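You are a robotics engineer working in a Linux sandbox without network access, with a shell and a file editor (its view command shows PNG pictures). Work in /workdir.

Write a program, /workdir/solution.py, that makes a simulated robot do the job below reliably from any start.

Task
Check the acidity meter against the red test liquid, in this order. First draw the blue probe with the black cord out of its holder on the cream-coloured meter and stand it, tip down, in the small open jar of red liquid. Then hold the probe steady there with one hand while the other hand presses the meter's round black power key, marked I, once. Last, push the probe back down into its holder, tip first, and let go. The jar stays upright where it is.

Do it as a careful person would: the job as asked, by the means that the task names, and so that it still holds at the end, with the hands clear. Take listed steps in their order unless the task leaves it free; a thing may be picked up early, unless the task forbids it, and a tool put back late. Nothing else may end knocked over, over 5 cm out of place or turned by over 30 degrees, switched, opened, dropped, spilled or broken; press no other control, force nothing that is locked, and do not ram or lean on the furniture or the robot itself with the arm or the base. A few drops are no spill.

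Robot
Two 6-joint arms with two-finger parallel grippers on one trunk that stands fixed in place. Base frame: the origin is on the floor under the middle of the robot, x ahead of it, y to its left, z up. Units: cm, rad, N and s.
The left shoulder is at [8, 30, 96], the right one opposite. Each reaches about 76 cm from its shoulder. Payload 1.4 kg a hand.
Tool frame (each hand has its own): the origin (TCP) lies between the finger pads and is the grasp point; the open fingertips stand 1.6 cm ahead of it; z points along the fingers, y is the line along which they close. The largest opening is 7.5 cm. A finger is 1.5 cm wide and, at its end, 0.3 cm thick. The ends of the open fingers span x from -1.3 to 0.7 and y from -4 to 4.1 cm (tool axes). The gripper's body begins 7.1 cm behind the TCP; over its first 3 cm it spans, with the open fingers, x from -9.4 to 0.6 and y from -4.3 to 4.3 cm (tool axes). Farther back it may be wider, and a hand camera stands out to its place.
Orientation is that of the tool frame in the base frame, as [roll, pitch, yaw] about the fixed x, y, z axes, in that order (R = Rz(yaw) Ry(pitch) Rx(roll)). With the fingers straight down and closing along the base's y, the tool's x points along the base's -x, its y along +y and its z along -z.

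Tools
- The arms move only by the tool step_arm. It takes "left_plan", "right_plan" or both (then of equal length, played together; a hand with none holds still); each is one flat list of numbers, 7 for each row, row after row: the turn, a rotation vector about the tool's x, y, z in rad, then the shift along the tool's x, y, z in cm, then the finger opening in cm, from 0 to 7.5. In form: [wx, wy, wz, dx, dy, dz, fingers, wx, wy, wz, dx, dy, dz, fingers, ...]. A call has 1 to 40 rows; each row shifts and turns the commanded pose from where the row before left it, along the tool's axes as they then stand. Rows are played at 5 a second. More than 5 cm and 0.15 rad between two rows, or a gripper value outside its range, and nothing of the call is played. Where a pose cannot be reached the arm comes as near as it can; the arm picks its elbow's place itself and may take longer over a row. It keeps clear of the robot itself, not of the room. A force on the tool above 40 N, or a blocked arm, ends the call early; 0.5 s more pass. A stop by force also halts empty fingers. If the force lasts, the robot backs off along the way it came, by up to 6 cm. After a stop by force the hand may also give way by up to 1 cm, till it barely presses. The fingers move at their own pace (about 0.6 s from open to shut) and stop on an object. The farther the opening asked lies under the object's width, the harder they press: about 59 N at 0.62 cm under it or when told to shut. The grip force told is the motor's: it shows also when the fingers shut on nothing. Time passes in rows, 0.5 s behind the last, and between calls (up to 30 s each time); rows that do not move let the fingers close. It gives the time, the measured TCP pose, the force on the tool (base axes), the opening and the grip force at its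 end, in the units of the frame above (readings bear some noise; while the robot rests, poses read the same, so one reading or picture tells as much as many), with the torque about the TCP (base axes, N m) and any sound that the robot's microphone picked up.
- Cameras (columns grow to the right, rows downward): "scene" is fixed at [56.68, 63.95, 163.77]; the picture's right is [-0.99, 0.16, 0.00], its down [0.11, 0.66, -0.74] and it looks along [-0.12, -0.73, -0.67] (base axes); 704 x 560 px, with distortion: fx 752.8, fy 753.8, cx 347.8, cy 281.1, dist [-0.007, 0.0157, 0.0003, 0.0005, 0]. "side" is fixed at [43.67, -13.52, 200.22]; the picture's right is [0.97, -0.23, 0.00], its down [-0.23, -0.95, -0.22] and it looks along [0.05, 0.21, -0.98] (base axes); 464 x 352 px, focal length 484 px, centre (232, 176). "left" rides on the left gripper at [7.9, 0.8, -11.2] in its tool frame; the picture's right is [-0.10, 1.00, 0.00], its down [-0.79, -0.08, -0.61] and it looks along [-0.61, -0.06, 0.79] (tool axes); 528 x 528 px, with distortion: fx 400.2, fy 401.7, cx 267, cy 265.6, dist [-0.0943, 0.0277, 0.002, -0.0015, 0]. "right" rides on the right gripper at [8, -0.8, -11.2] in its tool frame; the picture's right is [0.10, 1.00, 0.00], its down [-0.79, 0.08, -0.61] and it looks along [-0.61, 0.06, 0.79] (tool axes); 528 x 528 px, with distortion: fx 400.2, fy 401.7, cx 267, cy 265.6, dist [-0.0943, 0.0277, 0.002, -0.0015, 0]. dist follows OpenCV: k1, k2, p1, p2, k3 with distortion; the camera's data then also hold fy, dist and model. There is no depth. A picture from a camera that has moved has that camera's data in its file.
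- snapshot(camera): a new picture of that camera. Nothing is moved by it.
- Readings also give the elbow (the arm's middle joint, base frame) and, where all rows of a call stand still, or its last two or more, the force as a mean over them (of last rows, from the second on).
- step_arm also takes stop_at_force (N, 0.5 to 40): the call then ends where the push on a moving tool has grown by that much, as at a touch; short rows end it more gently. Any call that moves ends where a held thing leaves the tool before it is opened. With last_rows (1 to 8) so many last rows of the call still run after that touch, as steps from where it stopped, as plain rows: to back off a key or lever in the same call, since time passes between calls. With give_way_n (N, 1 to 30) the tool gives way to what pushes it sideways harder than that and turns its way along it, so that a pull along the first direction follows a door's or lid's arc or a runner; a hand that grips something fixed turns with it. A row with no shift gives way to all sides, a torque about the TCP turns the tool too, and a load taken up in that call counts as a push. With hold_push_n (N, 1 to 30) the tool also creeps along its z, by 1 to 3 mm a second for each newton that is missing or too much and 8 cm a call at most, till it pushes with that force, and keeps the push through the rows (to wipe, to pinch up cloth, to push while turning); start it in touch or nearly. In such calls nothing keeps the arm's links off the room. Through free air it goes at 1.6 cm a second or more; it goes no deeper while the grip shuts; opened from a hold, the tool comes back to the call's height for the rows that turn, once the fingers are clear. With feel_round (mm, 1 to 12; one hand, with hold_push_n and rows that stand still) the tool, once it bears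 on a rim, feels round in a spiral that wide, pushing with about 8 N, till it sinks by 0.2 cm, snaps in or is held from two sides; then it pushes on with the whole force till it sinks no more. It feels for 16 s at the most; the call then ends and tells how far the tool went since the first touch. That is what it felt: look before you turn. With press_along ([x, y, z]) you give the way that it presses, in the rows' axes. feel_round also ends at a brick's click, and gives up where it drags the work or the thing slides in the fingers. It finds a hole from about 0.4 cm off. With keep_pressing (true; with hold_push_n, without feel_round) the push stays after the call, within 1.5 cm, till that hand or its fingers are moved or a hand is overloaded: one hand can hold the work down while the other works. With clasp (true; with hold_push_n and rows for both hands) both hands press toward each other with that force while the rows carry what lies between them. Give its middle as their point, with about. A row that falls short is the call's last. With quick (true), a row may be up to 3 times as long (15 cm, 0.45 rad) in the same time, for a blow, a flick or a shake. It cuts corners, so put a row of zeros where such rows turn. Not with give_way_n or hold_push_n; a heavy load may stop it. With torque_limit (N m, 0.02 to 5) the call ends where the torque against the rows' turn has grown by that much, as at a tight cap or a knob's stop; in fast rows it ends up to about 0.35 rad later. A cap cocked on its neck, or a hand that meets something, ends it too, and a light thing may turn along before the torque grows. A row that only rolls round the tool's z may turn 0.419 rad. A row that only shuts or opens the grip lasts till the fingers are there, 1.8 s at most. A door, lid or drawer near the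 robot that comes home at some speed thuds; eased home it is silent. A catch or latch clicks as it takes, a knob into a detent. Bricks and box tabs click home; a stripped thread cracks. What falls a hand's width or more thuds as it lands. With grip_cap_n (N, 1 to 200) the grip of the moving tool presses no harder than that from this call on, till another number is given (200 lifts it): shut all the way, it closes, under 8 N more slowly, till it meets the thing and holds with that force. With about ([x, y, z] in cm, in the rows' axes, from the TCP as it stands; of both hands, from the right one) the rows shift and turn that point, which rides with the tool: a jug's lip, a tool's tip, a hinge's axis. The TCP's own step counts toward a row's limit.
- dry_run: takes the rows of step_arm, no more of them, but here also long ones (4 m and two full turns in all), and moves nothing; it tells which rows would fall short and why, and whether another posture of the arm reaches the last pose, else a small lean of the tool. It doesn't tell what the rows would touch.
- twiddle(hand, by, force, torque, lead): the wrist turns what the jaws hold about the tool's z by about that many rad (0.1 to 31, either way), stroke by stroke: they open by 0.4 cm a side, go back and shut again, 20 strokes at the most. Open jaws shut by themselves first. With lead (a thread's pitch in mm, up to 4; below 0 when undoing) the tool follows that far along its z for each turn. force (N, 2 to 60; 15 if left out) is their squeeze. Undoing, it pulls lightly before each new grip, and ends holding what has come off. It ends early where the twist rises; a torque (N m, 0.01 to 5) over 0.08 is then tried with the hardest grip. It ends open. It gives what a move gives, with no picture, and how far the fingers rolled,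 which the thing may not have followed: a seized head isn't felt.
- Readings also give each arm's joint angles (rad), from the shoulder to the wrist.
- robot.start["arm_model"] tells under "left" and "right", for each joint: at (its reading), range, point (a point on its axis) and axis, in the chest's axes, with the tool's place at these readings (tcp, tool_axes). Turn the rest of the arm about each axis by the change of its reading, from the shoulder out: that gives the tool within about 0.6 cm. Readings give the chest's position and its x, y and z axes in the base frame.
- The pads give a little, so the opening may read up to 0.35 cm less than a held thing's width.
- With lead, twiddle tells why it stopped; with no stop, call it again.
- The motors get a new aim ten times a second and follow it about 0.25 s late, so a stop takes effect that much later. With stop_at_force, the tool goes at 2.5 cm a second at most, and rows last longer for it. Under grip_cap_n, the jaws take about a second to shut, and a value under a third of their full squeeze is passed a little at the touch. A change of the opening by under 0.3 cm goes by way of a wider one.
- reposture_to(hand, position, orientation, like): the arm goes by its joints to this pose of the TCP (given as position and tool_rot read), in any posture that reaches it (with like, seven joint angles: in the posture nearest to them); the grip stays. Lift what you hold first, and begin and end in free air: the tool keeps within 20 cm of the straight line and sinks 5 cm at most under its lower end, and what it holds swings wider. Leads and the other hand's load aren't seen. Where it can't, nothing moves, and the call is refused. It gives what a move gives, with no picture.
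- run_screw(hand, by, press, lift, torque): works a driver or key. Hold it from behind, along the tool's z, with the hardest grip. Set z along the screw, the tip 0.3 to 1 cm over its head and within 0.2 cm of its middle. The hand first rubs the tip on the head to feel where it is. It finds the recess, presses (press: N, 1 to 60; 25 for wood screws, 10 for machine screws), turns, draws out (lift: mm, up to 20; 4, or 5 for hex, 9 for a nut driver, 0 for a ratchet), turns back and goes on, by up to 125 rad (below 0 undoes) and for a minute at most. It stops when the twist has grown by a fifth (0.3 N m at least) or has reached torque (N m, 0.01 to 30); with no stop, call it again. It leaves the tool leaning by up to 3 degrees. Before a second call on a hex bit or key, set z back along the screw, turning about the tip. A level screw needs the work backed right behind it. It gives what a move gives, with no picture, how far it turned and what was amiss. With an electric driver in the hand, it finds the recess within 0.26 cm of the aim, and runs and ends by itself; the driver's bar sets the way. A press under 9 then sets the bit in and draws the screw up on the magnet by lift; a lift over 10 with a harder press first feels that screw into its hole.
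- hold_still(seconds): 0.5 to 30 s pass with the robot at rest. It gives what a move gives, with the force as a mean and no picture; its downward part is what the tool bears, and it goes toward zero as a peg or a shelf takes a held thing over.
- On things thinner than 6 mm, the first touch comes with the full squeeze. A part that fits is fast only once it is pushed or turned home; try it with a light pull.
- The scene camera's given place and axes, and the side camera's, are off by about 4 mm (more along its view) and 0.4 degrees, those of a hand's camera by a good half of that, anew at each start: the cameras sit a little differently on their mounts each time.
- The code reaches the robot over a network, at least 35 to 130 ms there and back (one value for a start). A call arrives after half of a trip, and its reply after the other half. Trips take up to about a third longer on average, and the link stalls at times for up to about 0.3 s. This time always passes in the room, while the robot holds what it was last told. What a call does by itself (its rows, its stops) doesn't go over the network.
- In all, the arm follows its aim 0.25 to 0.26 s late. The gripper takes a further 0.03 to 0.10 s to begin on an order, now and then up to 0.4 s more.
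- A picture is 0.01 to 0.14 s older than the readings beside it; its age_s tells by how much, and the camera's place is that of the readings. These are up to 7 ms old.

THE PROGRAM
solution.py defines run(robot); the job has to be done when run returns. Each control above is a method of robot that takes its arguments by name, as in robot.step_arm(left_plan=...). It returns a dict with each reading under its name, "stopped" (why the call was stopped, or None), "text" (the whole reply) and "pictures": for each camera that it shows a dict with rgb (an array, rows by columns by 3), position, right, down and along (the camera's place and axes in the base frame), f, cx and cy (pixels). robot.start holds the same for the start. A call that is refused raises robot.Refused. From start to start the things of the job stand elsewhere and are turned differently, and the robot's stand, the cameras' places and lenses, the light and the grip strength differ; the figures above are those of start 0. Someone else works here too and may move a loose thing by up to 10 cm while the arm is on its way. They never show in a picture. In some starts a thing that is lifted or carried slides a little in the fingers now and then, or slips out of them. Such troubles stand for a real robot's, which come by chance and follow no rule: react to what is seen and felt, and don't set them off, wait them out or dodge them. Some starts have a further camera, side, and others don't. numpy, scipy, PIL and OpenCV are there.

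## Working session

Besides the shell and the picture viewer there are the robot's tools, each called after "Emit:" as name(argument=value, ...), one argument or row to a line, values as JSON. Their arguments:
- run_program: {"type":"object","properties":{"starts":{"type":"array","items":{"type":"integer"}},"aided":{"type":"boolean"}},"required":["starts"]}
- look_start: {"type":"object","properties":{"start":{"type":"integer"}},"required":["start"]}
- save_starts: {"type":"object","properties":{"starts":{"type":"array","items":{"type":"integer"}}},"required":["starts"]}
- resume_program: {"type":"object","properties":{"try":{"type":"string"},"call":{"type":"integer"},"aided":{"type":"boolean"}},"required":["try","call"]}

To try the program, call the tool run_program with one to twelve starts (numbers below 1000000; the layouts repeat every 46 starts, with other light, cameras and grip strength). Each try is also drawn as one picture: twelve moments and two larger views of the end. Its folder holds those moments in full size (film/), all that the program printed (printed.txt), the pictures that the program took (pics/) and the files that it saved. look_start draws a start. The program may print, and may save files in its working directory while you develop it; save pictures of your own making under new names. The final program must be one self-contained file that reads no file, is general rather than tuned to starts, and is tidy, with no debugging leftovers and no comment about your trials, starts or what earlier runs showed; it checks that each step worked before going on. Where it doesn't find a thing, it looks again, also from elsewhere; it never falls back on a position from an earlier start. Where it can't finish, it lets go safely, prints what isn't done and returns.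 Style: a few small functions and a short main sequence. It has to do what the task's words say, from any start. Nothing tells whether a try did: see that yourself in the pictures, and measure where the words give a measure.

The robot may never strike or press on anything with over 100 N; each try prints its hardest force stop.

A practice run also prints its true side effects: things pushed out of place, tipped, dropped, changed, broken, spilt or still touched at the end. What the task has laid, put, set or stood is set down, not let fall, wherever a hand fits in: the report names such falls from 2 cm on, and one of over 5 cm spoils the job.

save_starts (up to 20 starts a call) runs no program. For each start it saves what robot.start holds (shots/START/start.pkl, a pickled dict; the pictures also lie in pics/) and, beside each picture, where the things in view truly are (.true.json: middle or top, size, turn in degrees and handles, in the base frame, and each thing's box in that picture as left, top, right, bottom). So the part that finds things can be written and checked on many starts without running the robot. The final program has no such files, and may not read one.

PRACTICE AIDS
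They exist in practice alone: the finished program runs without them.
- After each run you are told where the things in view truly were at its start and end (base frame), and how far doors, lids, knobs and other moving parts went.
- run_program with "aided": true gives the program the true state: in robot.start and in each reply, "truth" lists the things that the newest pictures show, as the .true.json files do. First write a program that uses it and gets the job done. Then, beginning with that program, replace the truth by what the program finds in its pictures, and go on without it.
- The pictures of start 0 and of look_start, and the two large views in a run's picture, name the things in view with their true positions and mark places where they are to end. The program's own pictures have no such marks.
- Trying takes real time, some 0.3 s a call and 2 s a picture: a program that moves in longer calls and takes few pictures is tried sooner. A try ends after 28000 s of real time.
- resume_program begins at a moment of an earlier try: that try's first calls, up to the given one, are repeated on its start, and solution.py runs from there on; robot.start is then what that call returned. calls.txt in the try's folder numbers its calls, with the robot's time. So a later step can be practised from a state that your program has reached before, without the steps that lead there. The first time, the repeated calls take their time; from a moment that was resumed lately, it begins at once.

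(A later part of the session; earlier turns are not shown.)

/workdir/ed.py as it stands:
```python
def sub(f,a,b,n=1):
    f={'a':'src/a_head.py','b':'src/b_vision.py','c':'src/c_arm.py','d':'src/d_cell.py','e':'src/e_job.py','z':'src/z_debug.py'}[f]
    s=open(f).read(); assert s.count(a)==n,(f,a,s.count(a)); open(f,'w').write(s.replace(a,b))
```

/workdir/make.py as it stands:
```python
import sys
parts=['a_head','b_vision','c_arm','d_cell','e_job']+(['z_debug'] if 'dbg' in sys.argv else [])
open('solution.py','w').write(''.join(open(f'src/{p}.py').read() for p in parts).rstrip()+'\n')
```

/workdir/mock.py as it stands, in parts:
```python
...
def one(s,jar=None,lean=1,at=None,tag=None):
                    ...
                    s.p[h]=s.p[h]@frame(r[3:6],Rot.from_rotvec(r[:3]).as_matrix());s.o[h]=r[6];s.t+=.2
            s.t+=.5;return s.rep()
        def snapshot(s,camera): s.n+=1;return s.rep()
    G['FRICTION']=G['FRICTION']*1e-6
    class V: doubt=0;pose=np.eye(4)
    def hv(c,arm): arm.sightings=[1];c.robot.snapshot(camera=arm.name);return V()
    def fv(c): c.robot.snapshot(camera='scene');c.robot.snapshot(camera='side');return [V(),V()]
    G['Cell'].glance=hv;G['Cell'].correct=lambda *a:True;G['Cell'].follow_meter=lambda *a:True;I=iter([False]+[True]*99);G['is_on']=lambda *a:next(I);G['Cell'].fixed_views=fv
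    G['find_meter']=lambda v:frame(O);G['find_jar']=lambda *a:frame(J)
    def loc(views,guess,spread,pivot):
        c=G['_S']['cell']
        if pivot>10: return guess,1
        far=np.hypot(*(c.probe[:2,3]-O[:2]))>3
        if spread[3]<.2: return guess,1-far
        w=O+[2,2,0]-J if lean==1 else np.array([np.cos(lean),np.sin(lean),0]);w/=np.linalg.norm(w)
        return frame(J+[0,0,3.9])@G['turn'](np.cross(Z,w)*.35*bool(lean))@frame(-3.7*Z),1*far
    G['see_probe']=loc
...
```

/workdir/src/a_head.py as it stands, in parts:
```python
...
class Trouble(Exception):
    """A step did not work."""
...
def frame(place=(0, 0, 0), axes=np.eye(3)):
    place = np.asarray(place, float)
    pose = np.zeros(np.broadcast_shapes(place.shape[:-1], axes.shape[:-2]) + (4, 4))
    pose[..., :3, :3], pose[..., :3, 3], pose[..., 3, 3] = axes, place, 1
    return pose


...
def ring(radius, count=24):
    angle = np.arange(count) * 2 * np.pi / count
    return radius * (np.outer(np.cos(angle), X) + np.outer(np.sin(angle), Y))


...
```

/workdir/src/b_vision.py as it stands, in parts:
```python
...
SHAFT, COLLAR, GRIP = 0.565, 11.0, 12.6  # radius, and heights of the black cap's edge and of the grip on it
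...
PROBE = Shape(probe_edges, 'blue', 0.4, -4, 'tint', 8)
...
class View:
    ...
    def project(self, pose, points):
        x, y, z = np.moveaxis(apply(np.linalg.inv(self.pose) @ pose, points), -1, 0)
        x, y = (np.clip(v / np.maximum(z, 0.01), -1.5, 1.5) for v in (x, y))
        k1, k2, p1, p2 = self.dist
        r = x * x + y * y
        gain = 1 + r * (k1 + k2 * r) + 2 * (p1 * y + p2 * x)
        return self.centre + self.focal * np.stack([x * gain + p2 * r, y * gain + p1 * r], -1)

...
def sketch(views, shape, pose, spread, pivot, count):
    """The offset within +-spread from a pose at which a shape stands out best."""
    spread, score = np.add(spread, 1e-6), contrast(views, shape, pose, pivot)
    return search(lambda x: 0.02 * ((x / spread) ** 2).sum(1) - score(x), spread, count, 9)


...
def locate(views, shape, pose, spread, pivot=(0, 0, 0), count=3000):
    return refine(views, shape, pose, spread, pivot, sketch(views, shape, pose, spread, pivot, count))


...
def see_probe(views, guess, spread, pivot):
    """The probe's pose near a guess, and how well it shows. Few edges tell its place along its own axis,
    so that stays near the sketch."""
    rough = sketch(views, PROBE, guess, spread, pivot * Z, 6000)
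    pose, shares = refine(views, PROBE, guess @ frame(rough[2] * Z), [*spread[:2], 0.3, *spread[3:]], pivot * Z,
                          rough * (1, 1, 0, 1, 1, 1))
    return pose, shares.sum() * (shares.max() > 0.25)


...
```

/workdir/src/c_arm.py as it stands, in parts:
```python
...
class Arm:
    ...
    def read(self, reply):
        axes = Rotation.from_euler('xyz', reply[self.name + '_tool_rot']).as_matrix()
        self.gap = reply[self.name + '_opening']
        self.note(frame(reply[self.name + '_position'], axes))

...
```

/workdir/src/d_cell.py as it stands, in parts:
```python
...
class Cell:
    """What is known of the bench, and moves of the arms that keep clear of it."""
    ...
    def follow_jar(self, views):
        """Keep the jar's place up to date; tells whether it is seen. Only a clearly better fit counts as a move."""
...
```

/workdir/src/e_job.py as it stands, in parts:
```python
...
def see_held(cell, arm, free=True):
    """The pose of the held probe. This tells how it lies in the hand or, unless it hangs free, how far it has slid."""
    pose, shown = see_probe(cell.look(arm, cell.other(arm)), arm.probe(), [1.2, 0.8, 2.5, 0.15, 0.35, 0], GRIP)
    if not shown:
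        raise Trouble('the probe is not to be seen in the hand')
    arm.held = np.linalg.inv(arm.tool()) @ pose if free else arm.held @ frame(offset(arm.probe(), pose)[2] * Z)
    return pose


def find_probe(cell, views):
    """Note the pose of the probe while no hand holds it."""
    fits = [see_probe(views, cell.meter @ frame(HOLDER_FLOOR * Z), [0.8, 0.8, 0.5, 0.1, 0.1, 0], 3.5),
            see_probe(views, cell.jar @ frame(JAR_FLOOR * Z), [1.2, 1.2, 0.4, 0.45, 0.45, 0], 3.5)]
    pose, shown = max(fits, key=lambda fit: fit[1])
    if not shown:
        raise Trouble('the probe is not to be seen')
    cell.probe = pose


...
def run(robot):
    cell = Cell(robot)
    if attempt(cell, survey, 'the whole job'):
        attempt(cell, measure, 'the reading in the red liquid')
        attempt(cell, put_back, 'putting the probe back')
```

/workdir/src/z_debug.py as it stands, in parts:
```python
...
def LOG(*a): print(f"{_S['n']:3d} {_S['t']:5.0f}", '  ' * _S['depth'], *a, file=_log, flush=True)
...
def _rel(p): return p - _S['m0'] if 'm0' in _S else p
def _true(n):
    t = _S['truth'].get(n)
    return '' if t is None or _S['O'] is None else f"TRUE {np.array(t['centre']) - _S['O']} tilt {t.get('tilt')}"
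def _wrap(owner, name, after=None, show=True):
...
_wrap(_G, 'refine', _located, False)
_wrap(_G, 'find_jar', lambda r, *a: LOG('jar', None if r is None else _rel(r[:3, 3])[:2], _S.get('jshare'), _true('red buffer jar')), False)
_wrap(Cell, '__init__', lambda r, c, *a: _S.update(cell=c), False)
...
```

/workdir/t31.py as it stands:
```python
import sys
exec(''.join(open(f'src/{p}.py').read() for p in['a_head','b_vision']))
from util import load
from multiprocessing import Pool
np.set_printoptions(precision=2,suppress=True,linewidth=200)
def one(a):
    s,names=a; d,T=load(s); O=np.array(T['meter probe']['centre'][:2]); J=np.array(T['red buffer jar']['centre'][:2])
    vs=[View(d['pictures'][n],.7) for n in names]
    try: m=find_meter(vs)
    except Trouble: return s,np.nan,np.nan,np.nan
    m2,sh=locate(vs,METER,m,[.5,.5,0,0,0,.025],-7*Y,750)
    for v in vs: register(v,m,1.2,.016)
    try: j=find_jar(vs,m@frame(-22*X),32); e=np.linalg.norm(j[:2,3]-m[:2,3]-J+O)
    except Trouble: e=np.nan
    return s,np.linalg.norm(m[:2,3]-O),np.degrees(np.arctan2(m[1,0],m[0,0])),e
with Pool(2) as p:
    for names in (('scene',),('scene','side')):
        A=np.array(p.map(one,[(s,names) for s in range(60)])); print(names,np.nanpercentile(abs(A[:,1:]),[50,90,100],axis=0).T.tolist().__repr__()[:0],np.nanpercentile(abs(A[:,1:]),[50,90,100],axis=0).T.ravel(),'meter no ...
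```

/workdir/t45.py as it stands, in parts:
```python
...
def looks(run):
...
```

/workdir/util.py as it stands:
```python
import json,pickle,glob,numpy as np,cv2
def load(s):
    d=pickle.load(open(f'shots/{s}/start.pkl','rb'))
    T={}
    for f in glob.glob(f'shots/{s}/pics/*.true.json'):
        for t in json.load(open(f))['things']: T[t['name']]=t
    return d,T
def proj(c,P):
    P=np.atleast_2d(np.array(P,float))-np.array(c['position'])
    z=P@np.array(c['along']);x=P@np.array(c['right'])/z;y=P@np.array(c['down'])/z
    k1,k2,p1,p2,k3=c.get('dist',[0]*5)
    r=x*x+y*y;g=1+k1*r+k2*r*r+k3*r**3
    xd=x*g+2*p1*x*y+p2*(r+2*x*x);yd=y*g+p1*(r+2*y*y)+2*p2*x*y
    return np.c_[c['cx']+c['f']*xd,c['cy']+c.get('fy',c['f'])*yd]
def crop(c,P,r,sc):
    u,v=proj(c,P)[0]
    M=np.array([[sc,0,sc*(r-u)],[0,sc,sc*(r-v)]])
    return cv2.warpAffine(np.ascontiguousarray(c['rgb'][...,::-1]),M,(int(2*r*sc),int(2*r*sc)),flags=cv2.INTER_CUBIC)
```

```bash
cd /workdir && export OMP_NUM_THREADS=1 OPENBLAS_NUM_THREADS=1 && python - <<'E'
from ed import sub
sub('b','''    """The probe's pose near a guess, and how well it shows. Few edges tell its place along its own axis,
    so that stays near the sketch."""''','''    """The probe's pose near a guess, and how well each view shows it. Few edges tell its place along its own axis,
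    so that stays near the sketch."""''')
sub('b',"return pose, shares.sum() * (shares.max() > 0.25)","return pose, shares * (shares.max() > 0.25)")
sub('e',"""GRIP)
    if not shown:
        raise Trouble('the probe is not to be seen in the hand')""","""GRIP)
    if not shown.any():
        raise Trouble('the probe is not to be seen in the hand')""")
sub('e','''    """Note the pose of the probe while no hand holds it."""''','''    """Note the pose of the probe while no hand holds it; tells how well the first view shows it."""''')
sub('e',"""    pose, shown = max(fits, key=lambda fit: fit[1])
    if not shown:
        raise Trouble('the probe is not to be seen')
    cell.probe = pose
""","""    pose, shown = max(fits, key=lambda fit: fit[1].sum())
    if not shown.any():
        raise Trouble('the probe is not to be seen')
    cell.probe = pose
    return shown[0]
""")
sub('e',"""        find_probe(cell, views)
        way, held""","""        if find_probe(cell, views) < 0.25:  # where the cameras disagree, this hand's own one has the last word
            pose, (share,) = locate(views[:1], PROBE, cell.probe, [1, 1, 0, 0.1, 0.1, 0], COLLAR * Z, 1500)
            cell.probe = pose if share > 0.3 else cell.probe
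        way, held""")
sub('z',"""_wrap(_G, 'find_jar', lambda r, *a: LOG('jar', None if r is None else _rel(r[:3, 3])[:2], _S.get('jshare'), _true('red buffer jar')), False)""",
"""_wrap(_G, 'find_jar', lambda r, *a: LOG('jar? ', _rel(r[0][:3, 3])[:2], r[1], _true('red buffer jar')), False)
_wrap(Cell, 'follow_jar', lambda r, c, *a: LOG('jar', _rel(c.jar[:3, 3])[:2], _S.get('jshare'), r, _true('red buffer jar')), False)""")
s=open('mock.py').read()
s=s.replace("G['find_jar']=lambda *a:frame(J)","G['find_jar']=lambda *a:(frame(J),1);G['Cell'].follow_jar=lambda *a:True")
s=s.replace("return guess,1\n","return guess,np.ones(1)\n").replace("return guess,1-far","return guess,np.ones(1)-far").replace(",1*far",",np.ones(1)*far")
open('mock.py','w').write(s)
E
grep -n find_jar t31.py; python mock.py 4 3 14 0
```

```text
13:    try: j=find_jar(vs,m@frame(-22*X),32); e=np.linalg.norm(j[:2,3]-m[:2,3]-J+O)
no side
cleared 184 4 [73.5 -7.4] [-12.9   5.5] swap t 285 pics 102 cpu 12 gap 0.6 cost 20.8 []
cleared 189 3 [78.5 -2.4] [-34.1   7.9] swap t 306 pics 102 cpu 14 gap 0.5 cost 142.1 []
no side
cleared 128 14 [68.5 -2.4] [-14.6  -3.3]      t 198 pics 72 cpu 15 gap 0.6 cost 37.3 []
no side
cleared 128 0 [68.5 -2.4] [-15.6  16.3]      t 199 pics 72 cpu 14 gap 0.6 cost 20.8 []
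```

```bash
cd /workdir && export OMP_NUM_THREADS=1 OPENBLAS_NUM_THREADS=1 && cp -r src bak/src13 && cat > t49.py <<'E'
import sys,re
exec(open('t45.py').read().split("def one")[0]);exec(open('src/c_arm.py').read());exec(open('src/d_cell.py').read())
class C: follow_jar=Cell.follow_jar
def one(run):
    out=[];c=C()
    for k,(n,f,vs,med) in enumerate(looks(run)):
        if k%2: continue
        for v in vs: cv2.fillConvexPoly(v.tones['red'], cv2.convexHull(v.project(med, np.vstack([ring(3.2)-.5*Z,ring(3.2)+7.5*Z])).astype('i4')), 0)
        c.jar=med;seen=c.follow_jar(vs)
        d=(c.jar-med)[:2,3]
        out.append((run[5:],n,seen,d))
    return out
if __name__=='__main__':
    from multiprocessing import Pool
    with Pool(2) as p: R=sum(p.map(one,[r for r in sorted(glob.glob('runs/03[3-5]_*'))],1),[])
    print(len(R))
    for r in R:
        if r[2] or np.hypot(*r[3])>.5: print(r)
E
time python t49.py
```

```text
348
('033_start53', 176, np.True_, array([  9.88, -11.51]))
real	1m36.309s
user	3m1.786s
sys	0m2.200s
```

```bash
cd /workdir && python make.py dbg
```

```text
(no output)
```

Emit:
run_program(
  starts=[1145,1107,1109,1131,1108,1113,1115,1120,1127,1129,1133,1139],
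)

```text
start 1145: the program ran to its end; ended at 357 s after 190 calls; force stops 0; side effects: none; picture: runs/036_start1145/film.png
truly, at the start (base frame, cm): meter probe middle [68.5, -22.4, 98.5], turned -90.0 degrees; red buffer jar middle [50.0, -10.7, 93.7], turned -83.0 degrees; meter power key middle [64.5, -27.5, 93.4], slid to -0.0 (shut 0.0, open 0.2); probe holder top [68.5, -22.4, 90.9], turned -90.0 degrees; white screw cap middle [45.0, 30.0, 97.1], turned -90.0 degrees; sample jar middle [45.0, 30.0, 93.7], turned -90.0 degrees; yellow screw cap middle [47.0, 20.0, 97.1], turned -90.0 degrees; yellow buffer jar middle [47.0, 20.0, 93.7], turned -90.0 degrees; bench scale tare button middle [61.1, 27.6, 91.9], slid to -0.0 (shut 0.0, open 0.2); heat knob middle [57.6, 46.0, 93.2], turned to 0.0 degrees (shut 0.0, open 270.0); red screw cap middle [42.0, -1.0, 90.7], turned -90.0 degrees; thumb nut middle [59.5, 10.0, 93.3], turned -90.0 degrees; green test lead middle [53.6, -66.7, 109.5]; current knob middle [59.1, -53.0, 93.6], turned to 0.0 degrees (shut 0.0, open 270.0); counter zero key middle [60.0, -54.2, 98.3], slid to -0.0 (shut 0.0, open 0.2); salt-crusted titanium electrode middle [62.7, 18.8, 90.0], turned -98.0 degrees
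truly, at the end (base frame, cm): meter probe middle [68.6, -22.4, 98.5], turned -125.0 degrees; red buffer jar middle [50.1, -10.6, 93.7], turned -83.0 degrees; meter power key middle [64.5, -27.5, 93.4], slid to -0.0 (shut 0.0, open 0.2); probe holder top [68.5, -22.4, 90.9], turned -90.0 degrees; white screw cap middle [45.0, 30.0, 97.1], turned -90.0 degrees; sample jar middle [45.0, 30.0, 93.7], turned -90.0 degrees; yellow screw cap middle [47.0, 20.0, 97.1], turned -90.0 degrees; yellow buffer jar middle [47.0, 20.0, 93.7], turned -90.0 degrees; green test lead middle [53.6, -66.7, 109.5]; heat knob middle [57.6, 46.0, 93.2], turned to 0.0 degrees (shut 0.0, open 270.0); green banana plug middle [62.7, -50.2, 102.5], turned -90.0 degrees; supply power switch middle [59.8, -43.8, 93.5], turned to -12.0 degrees (shut -12.0, open 12.0); counter zero key middle [60.0, -54.2, 98.3], slid to -0.0 (shut 0.0, open 0.2); output key middle [60.0, -47.4, 93.6], slid to -0.0 (shut 0.0, open 0.2); current knob middle [59.1, -53.0, 93.6], turned to 0.0 degrees (shut 0.0, open 270.0); yellow banana plug middle [64.5, -54.0, 102.5], turned -90.0 degrees
truly, parts that move: meter power key slides from 0 (shut) to 2 (open) mm: -0 at the start, -0 to 0.7 on the way, -0 at the end; bench scale tare button slides from 0 (shut) to 2 (open) mm: -0 at the start, -0 to -0 on the way, -0 at the end; heat knob turns from 0 (shut) to 270 (open) degrees: 0 at the start, 0 to 0 on the way, 0 at the end; current knob turns from 0 (shut) to 270 (open) degrees: 0 at the start, 0 to 0 on the way, 0 at the end; counter zero key slides from 0 (shut) to 2 (open) mm: -0 at the start, -0 to -0 on the way, -0 at the end; calibration key slides from 0 (shut) to 2 (open) mm: -0 at the start, -0 to -0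 on the way, -0 at the end; dial turns from 0 (shut) to 355 (open) degrees: 0 at the start, 0 to 0 on the way, -0 at the end; supply power switch turns from -12 (shut) to 12 (open) degrees: -12 at the start, -12 to -12 on the way, -12 at the end
no side
cleared 190

start 1107: the program ran to its end; ended at 419 s after 236 calls; force stops 0; side effects: none; picture: runs/036_start1107/film.png
truly, at the start (base frame, cm): meter probe middle [78.5, -2.4, 98.5], turned -90.0 degrees; red buffer jar middle [44.4, 5.5, 93.7], turned -151.0 degrees; meter power key middle [74.5, -7.5, 93.4], slid to -0.0 (shut 0.0, open 0.2); probe holder top [78.5, -2.4, 90.9], turned -90.0 degrees; red screw cap middle [52.0, 19.0, 90.7], turned -90.0 degrees; yellow buffer jar middle [57.0, 40.0, 93.7], turned -90.0 degrees; yellow screw cap middle [57.0, 40.0, 97.1], turned -90.0 degrees; sample jar middle [55.0, 50.0, 93.7], turned -90.0 degrees; white screw cap middle [55.0, 50.0, 97.1], turned -90.0 degrees; tube clamp lever middle [47.4, -58.5, 101.0], turned to -0.0 degrees (shut 0.0, open 70.0); current knob middle [69.1, -33.0, 93.6], turned to 0.0 degrees (shut 0.0, open 270.0); thumb nut middle [69.5, 30.0, 93.3], turned -90.0 degrees; thumb nut middle [69.5, 22.0, 93.3], turned -90.0 degrees; supply power switch middle [69.8, -23.8, 93.5], turned to -12.0 degrees (shut -12.0, open 12.0); green test lead middle [63.6, -46.7, 109.5]; stained titanium electrode middle [71.6, 26.0, 92.2], turned -90.0 degrees
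truly, at the end (base frame, cm): meter probe middle [78.1, -2.5, 98.5], turned -113.0 degrees; red buffer jar middle [44.5, 5.5, 93.7], turned -151.0 degrees; meter power key middle [74.4, -7.8, 93.4], slid to -0.0 (shut 0.0, open 0.2); probe holder top [78.1, -2.5, 90.9], turned -87.0 degrees; tube clamp lever middle [47.4, -58.5, 101.0], turned to -0.0 degrees (shut 0.0, open 70.0); pump direction switch middle [51.3, -59.5, 103.9], turned to 0.0 degrees (shut -25.0, open 25.0); pump inlet tube middle [46.5, -57.2, 93.3]; white screw cap middle [55.0, 50.0, 97.1], turned -90.0 degrees; tube connector middle [44.7, -57.9, 90.7], turned -52.0 degrees; yellow screw cap middle [57.0, 40.0, 97.1], turned -90.0 degrees; pump track shoe middle [48.4, -64.5, 99.5], slid to -0.0 (shut 0.0, open 0.6); sample jar middle [55.0, 50.0, 93.7], turned -90.0 degrees; yellow buffer jar middle [57.0, 40.0, 93.7], turned -90.0 degrees; green crocodile clip middle [53.8, -65.4, 118.7], turned -90.0 degrees; pump rotor middle [48.7, -64.4, 96.2], turned to 0.0 degrees (shut 0.0, open 360.0); flow cell middle [50.1, -69.7, 114.3], turned -90.0 degrees
truly, parts that move: meter power key slides from 0 (shut) to 2 (open) mm: -0 at the start, -0 to 0.8 on the way, -0 at the end; tube clamp lever turns from 0 (shut) to 70 (open) degrees: -0 at the start, -0 to -0 on the way, -0 at the end; current knob turns from 0 (shut) to 270 (open) degrees: 0 at the start, 0 to 0 on the way, 0 at the end; supply power switch turns from -12 (shut) to 12 (open) degrees: -12 at the start, -12 to -12 on the way, -12 at the end; pump speed knob turns from 0 (shut) to 270 (open) degrees: 135 at the start, 135 to 135 on the way, 135 at the end; calibration key slides from 0 (shut) to 2 (open) mm: -0 at the start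, -0 to -0 on the way, -0 at the end; dial turns from 0 (shut) to 355 (open) degrees: 0 at the start, 0 to 0 on the way, -0 at the end; output key slides from 0 (shut) to 2 (open) mm: -0 at the start, -0 to -0 on the way, -0 at the end
cleared 236

start 1109: the program ran to its end; ended at 439 s after 216 calls; force stops 0; side effects: none; picture: runs/036_start1109/film.png
truly, at the start (base frame, cm): meter probe middle [78.5, -2.4, 98.5], turned -90.0 degrees; red buffer jar middle [45.4, -2.0, 93.7], turned 90.0 degrees; meter power key middle [74.5, -7.5, 93.4], slid to -0.0 (shut 0.0, open 0.2); probe holder top [78.5, -2.4, 90.9], turned -90.0 degrees; red screw cap middle [52.0, 19.0, 90.7], turned -90.0 degrees; yellow buffer jar middle [57.0, 40.0, 93.7], turned -90.0 degrees; yellow screw cap middle [57.0, 40.0, 97.1], turned -90.0 degrees; sample jar middle [55.0, 50.0, 93.7], turned -90.0 degrees; white screw cap middle [55.0, 50.0, 97.1], turned -90.0 degrees; tube clamp lever middle [47.4, -58.5, 101.0], turned to -0.0 degrees (shut 0.0, open 70.0); current knob middle [69.1, -33.0, 93.6], turned to 0.0 degrees (shut 0.0, open 270.0); thumb nut middle [69.5, 30.0, 93.3], turned -90.0 degrees; output key middle [70.0, -27.4, 93.6], slid to -0.0 (shut 0.0, open 0.2); supply power switch middle [69.8, -23.8, 93.5], turned to -12.0 degrees (shut -12.0, open 12.0); thumb nut middle [69.5, 22.0, 93.3], turned -90.0 degrees; counter zero key middle [70.0, -34.2, 98.3], slid to -0.0 (shut 0.0, open 0.2)
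truly, at the end (base frame, cm): meter probe middle [78.4, -2.3, 98.5], turned -111.0 degrees; red buffer jar middle [45.5, -2.1, 93.7], turned 91.0 degrees; meter power key middle [74.5, -7.6, 93.4], slid to -0.0 (shut 0.0, open 0.2); probe holder top [78.2, -2.3, 90.9], turned -87.0 degrees; tube clamp lever middle [47.4, -58.5, 101.0], turned to -0.0 degrees (shut 0.0, open 70.0); pump direction switch middle [51.3, -59.5, 103.9], turned to 0.0 degrees (shut -25.0, open 25.0); pump inlet tube middle [46.5, -57.2, 93.3]; tube connector middle [44.7, -57.9, 90.7], turned -52.0 degrees; white screw cap middle [55.0, 50.0, 97.1], turned -90.0 degrees; yellow screw cap middle [57.0, 40.0, 97.1], turned -90.0 degrees; pump track shoe middle [48.4, -64.5, 99.5], slid to -0.0 (shut 0.0, open 0.6); green crocodile clip middle [53.8, -65.4, 118.7], turned -90.0 degrees; sample jar middle [55.0, 50.0, 93.7], turned -90.0 degrees; yellow buffer jar middle [57.0, 40.0, 93.7], turned -90.0 degrees; pump rotor middle [48.7, -64.4, 96.2], turned to 0.0 degrees (shut 0.0, open 360.0); flow cell middle [50.1, -69.7, 114.3], turned -90.0 degrees
truly, parts that move: meter power key slides from 0 (shut) to 2 (open) mm: -0 at the start, -0 to 0.7 on the way, -0 at the end; tube clamp lever turns from 0 (shut) to 70 (open) degrees: -0 at the start, -0 to -0 on the way, -0 at the end; current knob turns from 0 (shut) to 270 (open) degrees: 0 at the start, 0 to 0 on the way, 0 at the end; output key slides from 0 (shut) to 2 (open) mm: -0 at the start, -0 to -0 on the way, -0 at the end; supply power switch turns from -12 (shut) to 12 (open) degrees: -12 at the start, -12 to -12 on the way, -12 at the end; counter zero key slides from 0 (shut) to 2 (open) mm: -0 at the start, -0 to -0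 on the way, -0 at the end; pump speed knob turns from 0 (shut) to 270 (open) degrees: 135 at the start, 135 to 135 on the way, 135 at the end; calibration key slides from 0 (shut) to 2 (open) mm: -0 at the start, -0 to -0 on the way, -0 at the end
no side
cleared 216

start 1131: the program ran to its end; ended at 419 s after 230 calls; force stops 0; side effects: none; picture: runs/036_start1131/film.png
truly, at the start (base frame, cm): meter probe middle [78.5, -2.4, 98.5], turned -90.0 degrees; red buffer jar middle [44.6, 12.9, 93.7], turned -92.0 degrees; meter power key middle [74.5, -7.5, 93.4], slid to -0.0 (shut 0.0, open 0.2); probe holder top [78.5, -2.4, 90.9], turned -90.0 degrees; red screw cap middle [52.0, 19.0, 90.7], turned -90.0 degrees; yellow buffer jar middle [57.0, 40.0, 93.7], turned -90.0 degrees; yellow screw cap middle [57.0, 40.0, 97.1], turned -90.0 degrees; sample jar middle [55.0, 50.0, 93.7], turned -90.0 degrees; white screw cap middle [55.0, 50.0, 97.1], turned -90.0 degrees; tube clamp lever middle [47.4, -58.5, 101.0], turned to -0.0 degrees (shut 0.0, open 70.0); current knob middle [69.1, -33.0, 93.6], turned to 0.0 degrees (shut 0.0, open 270.0); thumb nut middle [69.5, 30.0, 93.3], turned -90.0 degrees; supply power switch middle [69.8, -23.8, 93.5], turned to -12.0 degrees (shut -12.0, open 12.0); thumb nut middle [69.5, 22.0, 93.3], turned -90.0 degrees; green test lead middle [63.6, -46.7, 109.5]; peristaltic pump middle [56.4, -62.0, 98.2], turned -73.0 degrees
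truly, at the end (base frame, cm): meter probe middle [78.4, -2.3, 98.5], turned -118.0 degrees; red buffer jar middle [44.6, 12.7, 93.7], turned -91.0 degrees; meter power key middle [74.5, -7.5, 93.4], slid to -0.0 (shut 0.0, open 0.2); probe holder top [78.3, -2.2, 90.9], turned -88.0 degrees; tube clamp lever middle [47.4, -58.5, 101.0], turned to -0.0 degrees (shut 0.0, open 70.0); pump direction switch middle [51.3, -59.5, 103.9], turned to 0.0 degrees (shut -25.0, open 25.0); pump inlet tube middle [46.5, -57.2, 93.3]; tube connector middle [44.7, -57.9, 90.7], turned -52.0 degrees; white screw cap middle [55.0, 50.0, 97.1], turned -90.0 degrees; yellow screw cap middle [57.0, 40.0, 97.1], turned -90.0 degrees; pump track shoe middle [48.4, -64.5, 99.5], slid to -0.0 (shut 0.0, open 0.6); green crocodile clip middle [53.8, -65.4, 118.7], turned -90.0 degrees; sample jar middle [55.0, 50.0, 93.7], turned -90.0 degrees; pump rotor middle [48.7, -64.4, 96.2], turned to 0.0 degrees (shut 0.0, open 360.0); yellow buffer jar middle [57.0, 40.0, 93.7], turned -90.0 degrees; flow cell middle [50.1, -69.7, 114.3], turned -90.0 degrees
truly, parts that move: meter power key slides from 0 (shut) to 2 (open) mm: -0 at the start, -0 to 0.9 on the way, -0 at the end; tube clamp lever turns from 0 (shut) to 70 (open) degrees: -0 at the start, -0 to -0 on the way, -0 at the end; current knob turns from 0 (shut) to 270 (open) degrees: 0 at the start, 0 to 0 on the way, 0 at the end; supply power switch turns from -12 (shut) to 12 (open) degrees: -12 at the start, -12 to -12 on the way, -12 at the end; pump speed knob turns from 0 (shut) to 270 (open) degrees: 135 at the start, 135 to 135 on the way, 135 at the end; calibration key slides from 0 (shut) to 2 (open) mm: -0 at the start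, -0 to -0 on the way, -0 at the end; dial turns from 0 (shut) to 355 (open) degrees: 0 at the start, 0 to 0 on the way, 0 at the end; output key slides from 0 (shut) to 2 (open) mm: -0 at the start, -0 to -0 on the way, -0 at the end
cleared 230

start 1108: the program ran to its end; ended at 369 s after 216 calls; force stops 0; side effects: none; picture: runs/036_start1108/film.png
truly, at the start (base frame, cm): meter probe middle [73.5, -7.4, 98.5], turned -90.0 degrees; red buffer jar middle [60.6, -1.9, 93.7], turned 102.0 degrees; meter power key middle [69.5, -12.5, 93.4], slid to -0.0 (shut 0.0, open 0.2); probe holder top [73.5, -7.4, 90.9], turned -90.0 degrees; yellow buffer jar middle [52.0, 35.0, 93.7], turned -90.0 degrees; red screw cap middle [47.0, 14.0, 90.7], turned -90.0 degrees; yellow screw cap middle [52.0, 35.0, 97.1], turned -90.0 degrees; sample jar middle [50.0, 45.0, 93.7], turned -90.0 degrees; white screw cap middle [50.0, 45.0, 97.1], turned -90.0 degrees; thumb nut middle [64.5, 25.0, 93.3], turned -90.0 degrees; supply power switch middle [64.8, -28.8, 93.5], turned to -12.0 degrees (shut -12.0, open 12.0); current knob middle [64.1, -38.0, 93.6], turned to 0.0 degrees (shut 0.0, open 270.0); thumb nut middle [64.5, 17.0, 93.3], turned -90.0 degrees; tube clamp lever middle [42.4, -63.5, 101.0], turned to -0.0 degrees (shut 0.0, open 70.0); bench scale tare button middle [66.1, 42.6, 91.9], slid to -0.0 (shut 0.0, open 0.2); stained titanium electrode middle [66.6, 21.0, 92.2], turned -90.0 degrees
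truly, at the end (base frame, cm): meter probe middle [73.6, -7.5, 98.5], turned -106.0 degrees; red buffer jar middle [60.6, -1.9, 93.7], turned 102.0 degrees; meter power key middle [69.5, -12.4, 93.4], slid to -0.0 (shut 0.0, open 0.2); probe holder top [73.5, -7.3, 90.9], turned -90.0 degrees; white screw cap middle [50.0, 45.0, 97.1], turned -90.0 degrees; tube clamp lever middle [42.4, -63.5, 101.0], turned to -0.0 degrees (shut 0.0, open 70.0); yellow screw cap middle [52.0, 35.0, 97.1], turned -90.0 degrees; sample jar middle [50.0, 45.0, 93.7], turned -90.0 degrees; pump direction switch middle [46.3, -64.5, 103.9], turned to 0.0 degrees (shut -25.0, open 25.0); pump inlet tube middle [41.5, -62.2, 93.3]; yellow buffer jar middle [52.0, 35.0, 93.7], turned -90.0 degrees; tube connector middle [39.7, -62.9, 90.7], turned -52.0 degrees; green test lead middle [58.6, -51.7, 109.5]; pump track shoe middle [43.4, -69.5, 99.5], slid to -0.0 (shut 0.0, open 0.6); green crocodile clip middle [48.8, -70.4, 118.7], turned -90.0 degrees; pump rotor middle [43.7, -69.4, 96.2], turned to 0.0 degrees (shut 0.0, open 360.0)
truly, parts that move: meter power key slides from 0 (shut) to 2 (open) mm: -0 at the start, -0 to 0.6 on the way, -0 at the end; supply power switch turns from -12 (shut) to 12 (open) degrees: -12 at the start, -12 to -12 on the way, -12 at the end; current knob turns from 0 (shut) to 270 (open) degrees: 0 at the start, 0 to 0 on the way, 0 at the end; tube clamp lever turns from 0 (shut) to 70 (open) degrees: -0 at the start, -0 to -0 on the way, -0 at the end; bench scale tare button slides from 0 (shut) to 2 (open) mm: -0 at the start, -0 to -0 on the way, -0 at the end; calibration key slides from 0 (shut) to 2 (open) mm: -0 at the start, -0 to -0 on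 the way, -0 at the end; dial turns from 0 (shut) to 355 (open) degrees: 0 at the start, 0 to 0 on the way, -0 at the end; output key slides from 0 (shut) to 2 (open) mm: -0 at the start, -0 to -0 on the way, -0 at the end
cleared 216

start 1113: the program ran to its end; ended at 414 s after 243 calls; force stops 0; side effects: none; picture: runs/036_start1113/film.png
truly, at the start (base frame, cm): meter probe middle [73.5, -7.4, 98.5], turned -90.0 degrees; red buffer jar middle [57.5, 2.2, 93.7], turned -172.0 degrees; meter power key middle [69.5, -12.5, 93.4], slid to -0.0 (shut 0.0, open 0.2); probe holder top [73.5, -7.4, 90.9], turned -90.0 degrees; yellow buffer jar middle [52.0, 35.0, 93.7], turned -90.0 degrees; red screw cap middle [47.0, 14.0, 90.7], turned -90.0 degrees; yellow screw cap middle [52.0, 35.0, 97.1], turned -90.0 degrees; sample jar middle [50.0, 45.0, 93.7], turned -90.0 degrees; white screw cap middle [50.0, 45.0, 97.1], turned -90.0 degrees; supply power switch middle [64.8, -28.8, 93.5], turned to -12.0 degrees (shut -12.0, open 12.0); current knob middle [64.1, -38.0, 93.6], turned to 0.0 degrees (shut 0.0, open 270.0); output key middle [65.0, -32.4, 93.6], slid to -0.0 (shut 0.0, open 0.2); thumb nut middle [64.5, 25.0, 93.3], turned -90.0 degrees; counter zero key middle [65.0, -39.2, 98.3], slid to -0.0 (shut 0.0, open 0.2); thumb nut middle [64.5, 17.0, 93.3], turned -90.0 degrees; tube clamp lever middle [42.4, -63.5, 101.0], turned to -0.0 degrees (shut 0.0, open 70.0)
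truly, at the end (base frame, cm): meter probe middle [73.2, -7.3, 98.5], turned -87.0 degrees; red buffer jar middle [57.6, 2.2, 93.7], turned -173.0 degrees; meter power key middle [69.5, -12.5, 93.4], slid to -0.0 (shut 0.0, open 0.2); probe holder top [73.4, -7.4, 90.9], turned -90.0 degrees; white screw cap middle [50.0, 45.0, 97.1], turned -90.0 degrees; tube clamp lever middle [42.4, -63.5, 101.0], turned to -0.0 degrees (shut 0.0, open 70.0); yellow screw cap middle [52.0, 35.0, 97.1], turned -90.0 degrees; sample jar middle [50.0, 45.0, 93.7], turned -90.0 degrees; pump direction switch middle [46.3, -64.5, 103.9], turned to 0.0 degrees (shut -25.0, open 25.0); pump inlet tube middle [41.5, -62.2, 93.3]; yellow buffer jar middle [52.0, 35.0, 93.7], turned -90.0 degrees; tube connector middle [39.7, -62.9, 90.7], turned -52.0 degrees; green test lead middle [58.6, -51.7, 109.5]; pump track shoe middle [43.4, -69.5, 99.5], slid to -0.0 (shut 0.0, open 0.6); green crocodile clip middle [48.8, -70.4, 118.7], turned -90.0 degrees; pump rotor middle [43.7, -69.4, 96.2], turned to 0.0 degrees (shut 0.0, open 360.0)
truly, parts that move: meter power key slides from 0 (shut) to 2 (open) mm: -0 at the start, -0 to 0.7 on the way, -0 at the end; supply power switch turns from -12 (shut) to 12 (open) degrees: -12 at the start, -12 to -12 on the way, -12 at the end; current knob turns from 0 (shut) to 270 (open) degrees: 0 at the start, 0 to 0 on the way, 0 at the end; output key slides from 0 (shut) to 2 (open) mm: -0 at the start, -0 to -0 on the way, -0 at the end; counter zero key slides from 0 (shut) to 2 (open) mm: -0 at the start, -0 to -0 on the way, -0 at the end; tube clamp lever turns from 0 (shut) to 70 (open) degrees: -0 at the start, -0 to -0 on the way, -0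 at the end; calibration key slides from 0 (shut) to 2 (open) mm: -0 at the start, -0 to -0 on the way, -0 at the end; pump speed knob turns from 0 (shut) to 270 (open) degrees: 135 at the start, 135 to 135 on the way, 135 at the end
cleared 243

start 1115: the program ran to its end; ended at 374 s after 208 calls; force stops 0; side effects: none; picture: runs/036_start1115/film.png
truly, at the start (base frame, cm): meter probe middle [73.5, -7.4, 98.5], turned -90.0 degrees; red buffer jar middle [60.1, -2.9, 93.7], turned -131.0 degrees; meter power key middle [69.5, -12.5, 93.4], slid to -0.0 (shut 0.0, open 0.2); probe holder top [73.5, -7.4, 90.9], turned -90.0 degrees; yellow buffer jar middle [52.0, 35.0, 93.7], turned -90.0 degrees; red screw cap middle [47.0, 14.0, 90.7], turned -90.0 degrees; yellow screw cap middle [52.0, 35.0, 97.1], turned -90.0 degrees; sample jar middle [50.0, 45.0, 93.7], turned -90.0 degrees; white screw cap middle [50.0, 45.0, 97.1], turned -90.0 degrees; supply power switch middle [64.8, -28.8, 93.5], turned to -12.0 degrees (shut -12.0, open 12.0); thumb nut middle [64.5, 25.0, 93.3], turned -90.0 degrees; output key middle [65.0, -32.4, 93.6], slid to -0.0 (shut 0.0, open 0.2); current knob middle [64.1, -38.0, 93.6], turned to 0.0 degrees (shut 0.0, open 270.0); thumb nut middle [64.5, 17.0, 93.3], turned -90.0 degrees; counter zero key middle [65.0, -39.2, 98.3], slid to -0.0 (shut 0.0, open 0.2); bench scale tare button middle [66.1, 42.6, 91.9], slid to -0.0 (shut 0.0, open 0.2)
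truly, at the end (base frame, cm): meter probe middle [73.3, -7.6, 98.5], turned -87.0 degrees; red buffer jar middle [60.1, -2.9, 93.7], turned -131.0 degrees; meter power key middle [69.5, -12.5, 93.4], slid to -0.0 (shut 0.0, open 0.2); probe holder top [73.5, -7.4, 90.9], turned -90.0 degrees; white screw cap middle [50.0, 45.0, 97.1], turned -90.0 degrees; tube clamp lever middle [42.4, -63.5, 101.0], turned to -0.0 degrees (shut 0.0, open 70.0); yellow screw cap middle [52.0, 35.0, 97.1], turned -90.0 degrees; sample jar middle [50.0, 45.0, 93.7], turned -90.0 degrees; pump direction switch middle [46.3, -64.5, 103.9], turned to 0.0 degrees (shut -25.0, open 25.0); yellow buffer jar middle [52.0, 35.0, 93.7], turned -90.0 degrees; pump inlet tube middle [41.5, -62.2, 93.3]; tube connector middle [39.7, -62.9, 90.7], turned -52.0 degrees; green test lead middle [58.6, -51.7, 109.5]; pump track shoe middle [43.4, -69.5, 99.5], slid to -0.0 (shut 0.0, open 0.6); green crocodile clip middle [48.8, -70.4, 118.7], turned -90.0 degrees; pump rotor middle [43.7, -69.4, 96.2], turned to 0.0 degrees (shut 0.0, open 360.0)
truly, parts that move: meter power key slides from 0 (shut) to 2 (open) mm: -0 at the start, -0 to 0.6 on the way, -0 at the end; supply power switch turns from -12 (shut) to 12 (open) degrees: -12 at the start, -12 to -12 on the way, -12 at the end; output key slides from 0 (shut) to 2 (open) mm: -0 at the start, -0 to -0 on the way, -0 at the end; current knob turns from 0 (shut) to 270 (open) degrees: 0 at the start, 0 to 0 on the way, 0 at the end; counter zero key slides from 0 (shut) to 2 (open) mm: -0 at the start, -0 to -0 on the way, -0 at the end; bench scale tare button slides from 0 (shut) to 2 (open) mm: -0 at the start, -0 to -0 on the way,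 -0 at the end; calibration key slides from 0 (shut) to 2 (open) mm: -0 at the start, -0 to -0 on the way, -0 at the end; pump speed knob turns from 0 (shut) to 270 (open) degrees: 135 at the start, 135 to 135 on the way, 135 at the end
cleared 208

start 1120: the program ran to its end; ended at 401 s after 225 calls; force stops 0; side effects: none; picture: runs/036_start1120/film.png
truly, at the start (base frame, cm): meter probe middle [73.5, -7.4, 98.5], turned -90.0 degrees; red buffer jar middle [42.7, -8.9, 93.7], turned -56.0 degrees; meter power key middle [69.5, -12.5, 93.4], slid to -0.0 (shut 0.0, open 0.2); probe holder top [73.5, -7.4, 90.9], turned -90.0 degrees; yellow buffer jar middle [52.0, 35.0, 93.7], turned -90.0 degrees; red screw cap middle [47.0, 14.0, 90.7], turned -90.0 degrees; yellow screw cap middle [52.0, 35.0, 97.1], turned -90.0 degrees; sample jar middle [50.0, 45.0, 93.7], turned -90.0 degrees; white screw cap middle [50.0, 45.0, 97.1], turned -90.0 degrees; thumb nut middle [64.5, 25.0, 93.3], turned -90.0 degrees; supply power switch middle [64.8, -28.8, 93.5], turned to -12.0 degrees (shut -12.0, open 12.0); current knob middle [64.1, -38.0, 93.6], turned to 0.0 degrees (shut 0.0, open 270.0); output key middle [65.0, -32.4, 93.6], slid to -0.0 (shut 0.0, open 0.2); thumb nut middle [64.5, 17.0, 93.3], turned -90.0 degrees; counter zero key middle [65.0, -39.2, 98.3], slid to -0.0 (shut 0.0, open 0.2); bench scale tare button middle [66.1, 42.6, 91.9], slid to -0.0 (shut 0.0, open 0.2)
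truly, at the end (base frame, cm): meter probe middle [73.7, -7.2, 98.5], turned -101.0 degrees; red buffer jar middle [42.8, -8.9, 93.7], turned -56.0 degrees; meter power key middle [69.6, -12.4, 93.4], slid to -0.0 (shut 0.0, open 0.2); probe holder top [73.6, -7.3, 90.9], turned -90.0 degrees; white screw cap middle [50.0, 45.0, 97.1], turned -90.0 degrees; tube clamp lever middle [42.4, -63.5, 101.0], turned to -0.0 degrees (shut 0.0, open 70.0); yellow screw cap middle [52.0, 35.0, 97.1], turned -90.0 degrees; sample jar middle [50.0, 45.0, 93.7], turned -90.0 degrees; pump direction switch middle [46.3, -64.5, 103.9], turned to 0.0 degrees (shut -25.0, open 25.0); pump inlet tube middle [41.5, -62.2, 93.3]; yellow buffer jar middle [52.0, 35.0, 93.7], turned -90.0 degrees; tube connector middle [39.7, -62.9, 90.7], turned -52.0 degrees; green test lead middle [58.6, -51.7, 109.5]; pump track shoe middle [43.4, -69.5, 99.5], slid to -0.0 (shut 0.0, open 0.6); green crocodile clip middle [48.8, -70.4, 118.7], turned -90.0 degrees; pump rotor middle [43.7, -69.4, 96.2], turned to 0.0 degrees (shut 0.0, open 360.0)
truly, parts that move: meter power key slides from 0 (shut) to 2 (open) mm: -0 at the start, -0 to 0.7 on the way, -0 at the end; supply power switch turns from -12 (shut) to 12 (open) degrees: -12 at the start, -12 to -12 on the way, -12 at the end; current knob turns from 0 (shut) to 270 (open) degrees: 0 at the start, 0 to 0 on the way, 0 at the end; output key slides from 0 (shut) to 2 (open) mm: -0 at the start, -0 to -0 on the way, -0 at the end; counter zero key slides from 0 (shut) to 2 (open) mm: -0 at the start, -0 to -0 on the way, -0 at the end; bench scale tare button slides from 0 (shut) to 2 (open) mm: -0 at the start, -0 to -0 on the way,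 -0 at the end; tube clamp lever turns from 0 (shut) to 70 (open) degrees: -0 at the start, -0 to -0 on the way, -0 at the end; calibration key slides from 0 (shut) to 2 (open) mm: -0 at the start, -0 to -0 on the way, -0 at the end
cleared 225

start 1127: the program ran to its end; ended at 390 s after 187 calls; force stops 0; side effects: none; picture: runs/036_start1127/film.png
truly, at the start (base frame, cm): meter probe middle [73.5, -7.4, 98.5], turned -90.0 degrees; red buffer jar middle [44.2, 5.1, 93.7], turned -156.0 degrees; meter power key middle [69.5, -12.5, 93.4], slid to -0.0 (shut 0.0, open 0.2); probe holder top [73.5, -7.4, 90.9], turned -90.0 degrees; yellow buffer jar middle [52.0, 35.0, 93.7], turned -90.0 degrees; red screw cap middle [47.0, 14.0, 90.7], turned -90.0 degrees; yellow screw cap middle [52.0, 35.0, 97.1], turned -90.0 degrees; sample jar middle [50.0, 45.0, 93.7], turned -90.0 degrees; white screw cap middle [50.0, 45.0, 97.1], turned -90.0 degrees; supply power switch middle [64.8, -28.8, 93.5], turned to -12.0 degrees (shut -12.0, open 12.0); thumb nut middle [64.5, 25.0, 93.3], turned -90.0 degrees; current knob middle [64.1, -38.0, 93.6], turned to 0.0 degrees (shut 0.0, open 270.0); output key middle [65.0, -32.4, 93.6], slid to -0.0 (shut 0.0, open 0.2); thumb nut middle [64.5, 17.0, 93.3], turned -90.0 degrees; counter zero key middle [65.0, -39.2, 98.3], slid to -0.0 (shut 0.0, open 0.2); tube clamp lever middle [42.4, -63.5, 101.0], turned to -0.0 degrees (shut 0.0, open 70.0)
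truly, at the end (base frame, cm): meter probe middle [73.3, -7.3, 98.5], turned -91.0 degrees; red buffer jar middle [44.3, 5.1, 93.7], turned -156.0 degrees; meter power key middle [69.5, -12.4, 93.4], slid to -0.0 (shut 0.0, open 0.2); probe holder top [73.5, -7.3, 90.9], turned -90.0 degrees; white screw cap middle [50.0, 45.0, 97.1], turned -90.0 degrees; tube clamp lever middle [42.4, -63.5, 101.0], turned to -0.0 degrees (shut 0.0, open 70.0); yellow screw cap middle [52.0, 35.0, 97.1], turned -90.0 degrees; sample jar middle [50.0, 45.0, 93.7], turned -90.0 degrees; pump direction switch middle [46.3, -64.5, 103.9], turned to 0.0 degrees (shut -25.0, open 25.0); pump inlet tube middle [41.5, -62.2, 93.3]; yellow buffer jar middle [52.0, 35.0, 93.7], turned -90.0 degrees; tube connector middle [39.7, -62.9, 90.7], turned -52.0 degrees; green test lead middle [58.6, -51.7, 109.5]; pump track shoe middle [43.4, -69.5, 99.5], slid to -0.0 (shut 0.0, open 0.6); green crocodile clip middle [48.8, -70.4, 118.7], turned -90.0 degrees; pump rotor middle [43.7, -69.4, 96.2], turned to 0.0 degrees (shut 0.0, open 360.0)
truly, parts that move: meter power key slides from 0 (shut) to 2 (open) mm: -0 at the start, -0 to 0.7 on the way, -0 at the end; supply power switch turns from -12 (shut) to 12 (open) degrees: -12 at the start, -12 to -12 on the way, -12 at the end; current knob turns from 0 (shut) to 270 (open) degrees: 0 at the start, 0 to 0 on the way, 0 at the end; output key slides from 0 (shut) to 2 (open) mm: -0 at the start, -0 to -0 on the way, -0 at the end; counter zero key slides from 0 (shut) to 2 (open) mm: -0 at the start, -0 to -0 on the way, -0 at the end; tube clamp lever turns from 0 (shut) to 70 (open) degrees: -0 at the start, -0 to -0 on the way, -0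 at the end; calibration key slides from 0 (shut) to 2 (open) mm: -0 at the start, -0 to -0 on the way, -0 at the end; pump speed knob turns from 0 (shut) to 270 (open) degrees: 135 at the start, 135 to 135 on the way, 135 at the end
no side
cleared 187

start 1129: the program ran to its end; ended at 395 s after 227 calls; force stops 0; side effects: buffer was pushed out of place; picture: runs/036_start1129/film.png
truly, at the start (base frame, cm): meter probe middle [73.5, -7.4, 98.5], turned -90.0 degrees; red buffer jar middle [51.3, -11.5, 93.7], turned -33.0 degrees; meter power key middle [69.5, -12.5, 93.4], slid to -0.0 (shut 0.0, open 0.2); probe holder top [73.5, -7.4, 90.9], turned -90.0 degrees; yellow buffer jar middle [52.0, 35.0, 93.7], turned -90.0 degrees; red screw cap middle [47.0, 14.0, 90.7], turned -90.0 degrees; yellow screw cap middle [52.0, 35.0, 97.1], turned -90.0 degrees; sample jar middle [50.0, 45.0, 93.7], turned -90.0 degrees; supply power switch middle [64.8, -28.8, 93.5], turned to -12.0 degrees (shut -12.0, open 12.0); thumb nut middle [64.5, 25.0, 93.3], turned -90.0 degrees; current knob middle [64.1, -38.0, 93.6], turned to 0.0 degrees (shut 0.0, open 270.0); output key middle [65.0, -32.4, 93.6], slid to -0.0 (shut 0.0, open 0.2); thumb nut middle [64.5, 17.0, 93.3], turned -90.0 degrees; counter zero key middle [65.0, -39.2, 98.3], slid to -0.0 (shut 0.0, open 0.2); tube clamp lever middle [42.4, -63.5, 101.0], turned to -0.0 degrees (shut 0.0, open 70.0); salt-crusted titanium electrode middle [67.7, 33.8, 90.0], turned -98.0 degrees
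truly, at the end (base frame, cm): meter probe middle [34.7, -18.3, 47.0], turned 23.0 degrees; red buffer jar middle [59.8, -13.3, 93.7], turned -106.0 degrees; meter power key middle [69.5, -12.4, 93.4], slid to -0.0 (shut 0.0, open 0.2); probe holder top [73.5, -7.3, 90.9], turned -90.0 degrees; tube clamp lever middle [42.4, -63.5, 101.0], turned to -0.0 degrees (shut 0.0, open 70.0); yellow screw cap middle [52.0, 35.0, 97.1], turned -90.0 degrees; pump direction switch middle [46.3, -64.5, 103.9], turned to 0.0 degrees (shut -25.0, open 25.0); pump inlet tube middle [41.5, -62.2, 93.3]; yellow buffer jar middle [52.0, 35.0, 93.7], turned -90.0 degrees; tube connector middle [39.7, -62.9, 90.7], turned -52.0 degrees; green test lead middle [58.6, -51.7, 109.5]; pump track shoe middle [43.4, -69.5, 99.5], slid to -0.0 (shut 0.0, open 0.6); green crocodile clip middle [48.8, -70.4, 118.7], turned -90.0 degrees; pump rotor middle [43.7, -69.4, 96.2], turned to 0.0 degrees (shut 0.0, open 360.0); flow cell middle [45.1, -74.7, 114.3], turned -90.0 degrees; pump speed knob middle [48.8, -71.6, 104.1], turned to 135.0 degrees (shut 0.0, open 270.0)
truly, parts that move: meter power key slides from 0 (shut) to 2 (open) mm: -0 at the start, -0 to 0.7 on the way, -0 at the end; supply power switch turns from -12 (shut) to 12 (open) degrees: -12 at the start, -12 to -12 on the way, -12 at the end; current knob turns from 0 (shut) to 270 (open) degrees: 0 at the start, 0 to 0 on the way, 0 at the end; output key slides from 0 (shut) to 2 (open) mm: -0 at the start, -0 to -0 on the way, -0 at the end; counter zero key slides from 0 (shut) to 2 (open) mm: -0 at the start, -0 to -0 on the way, -0 at the end; tube clamp lever turns from 0 (shut) to 70 (open) degrees: -0 at the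 start, -0 to -0 on the way, -0 at the end; calibration key slides from 0 (shut) to 2 (open) mm: -0 at the start, -0 to -0 on the way, -0 at the end; pump speed knob turns from 0 (shut) to 270 (open) degrees: 135 at the start, 135 to 135 on the way, 135 at the end
cleared 169 Not done: putting the probe back (the probe is not to be seen).

start 1133: the program ran to its end; ended at 422 s after 250 calls; force stops 0; side effects: none; picture: runs/036_start1133/film.png
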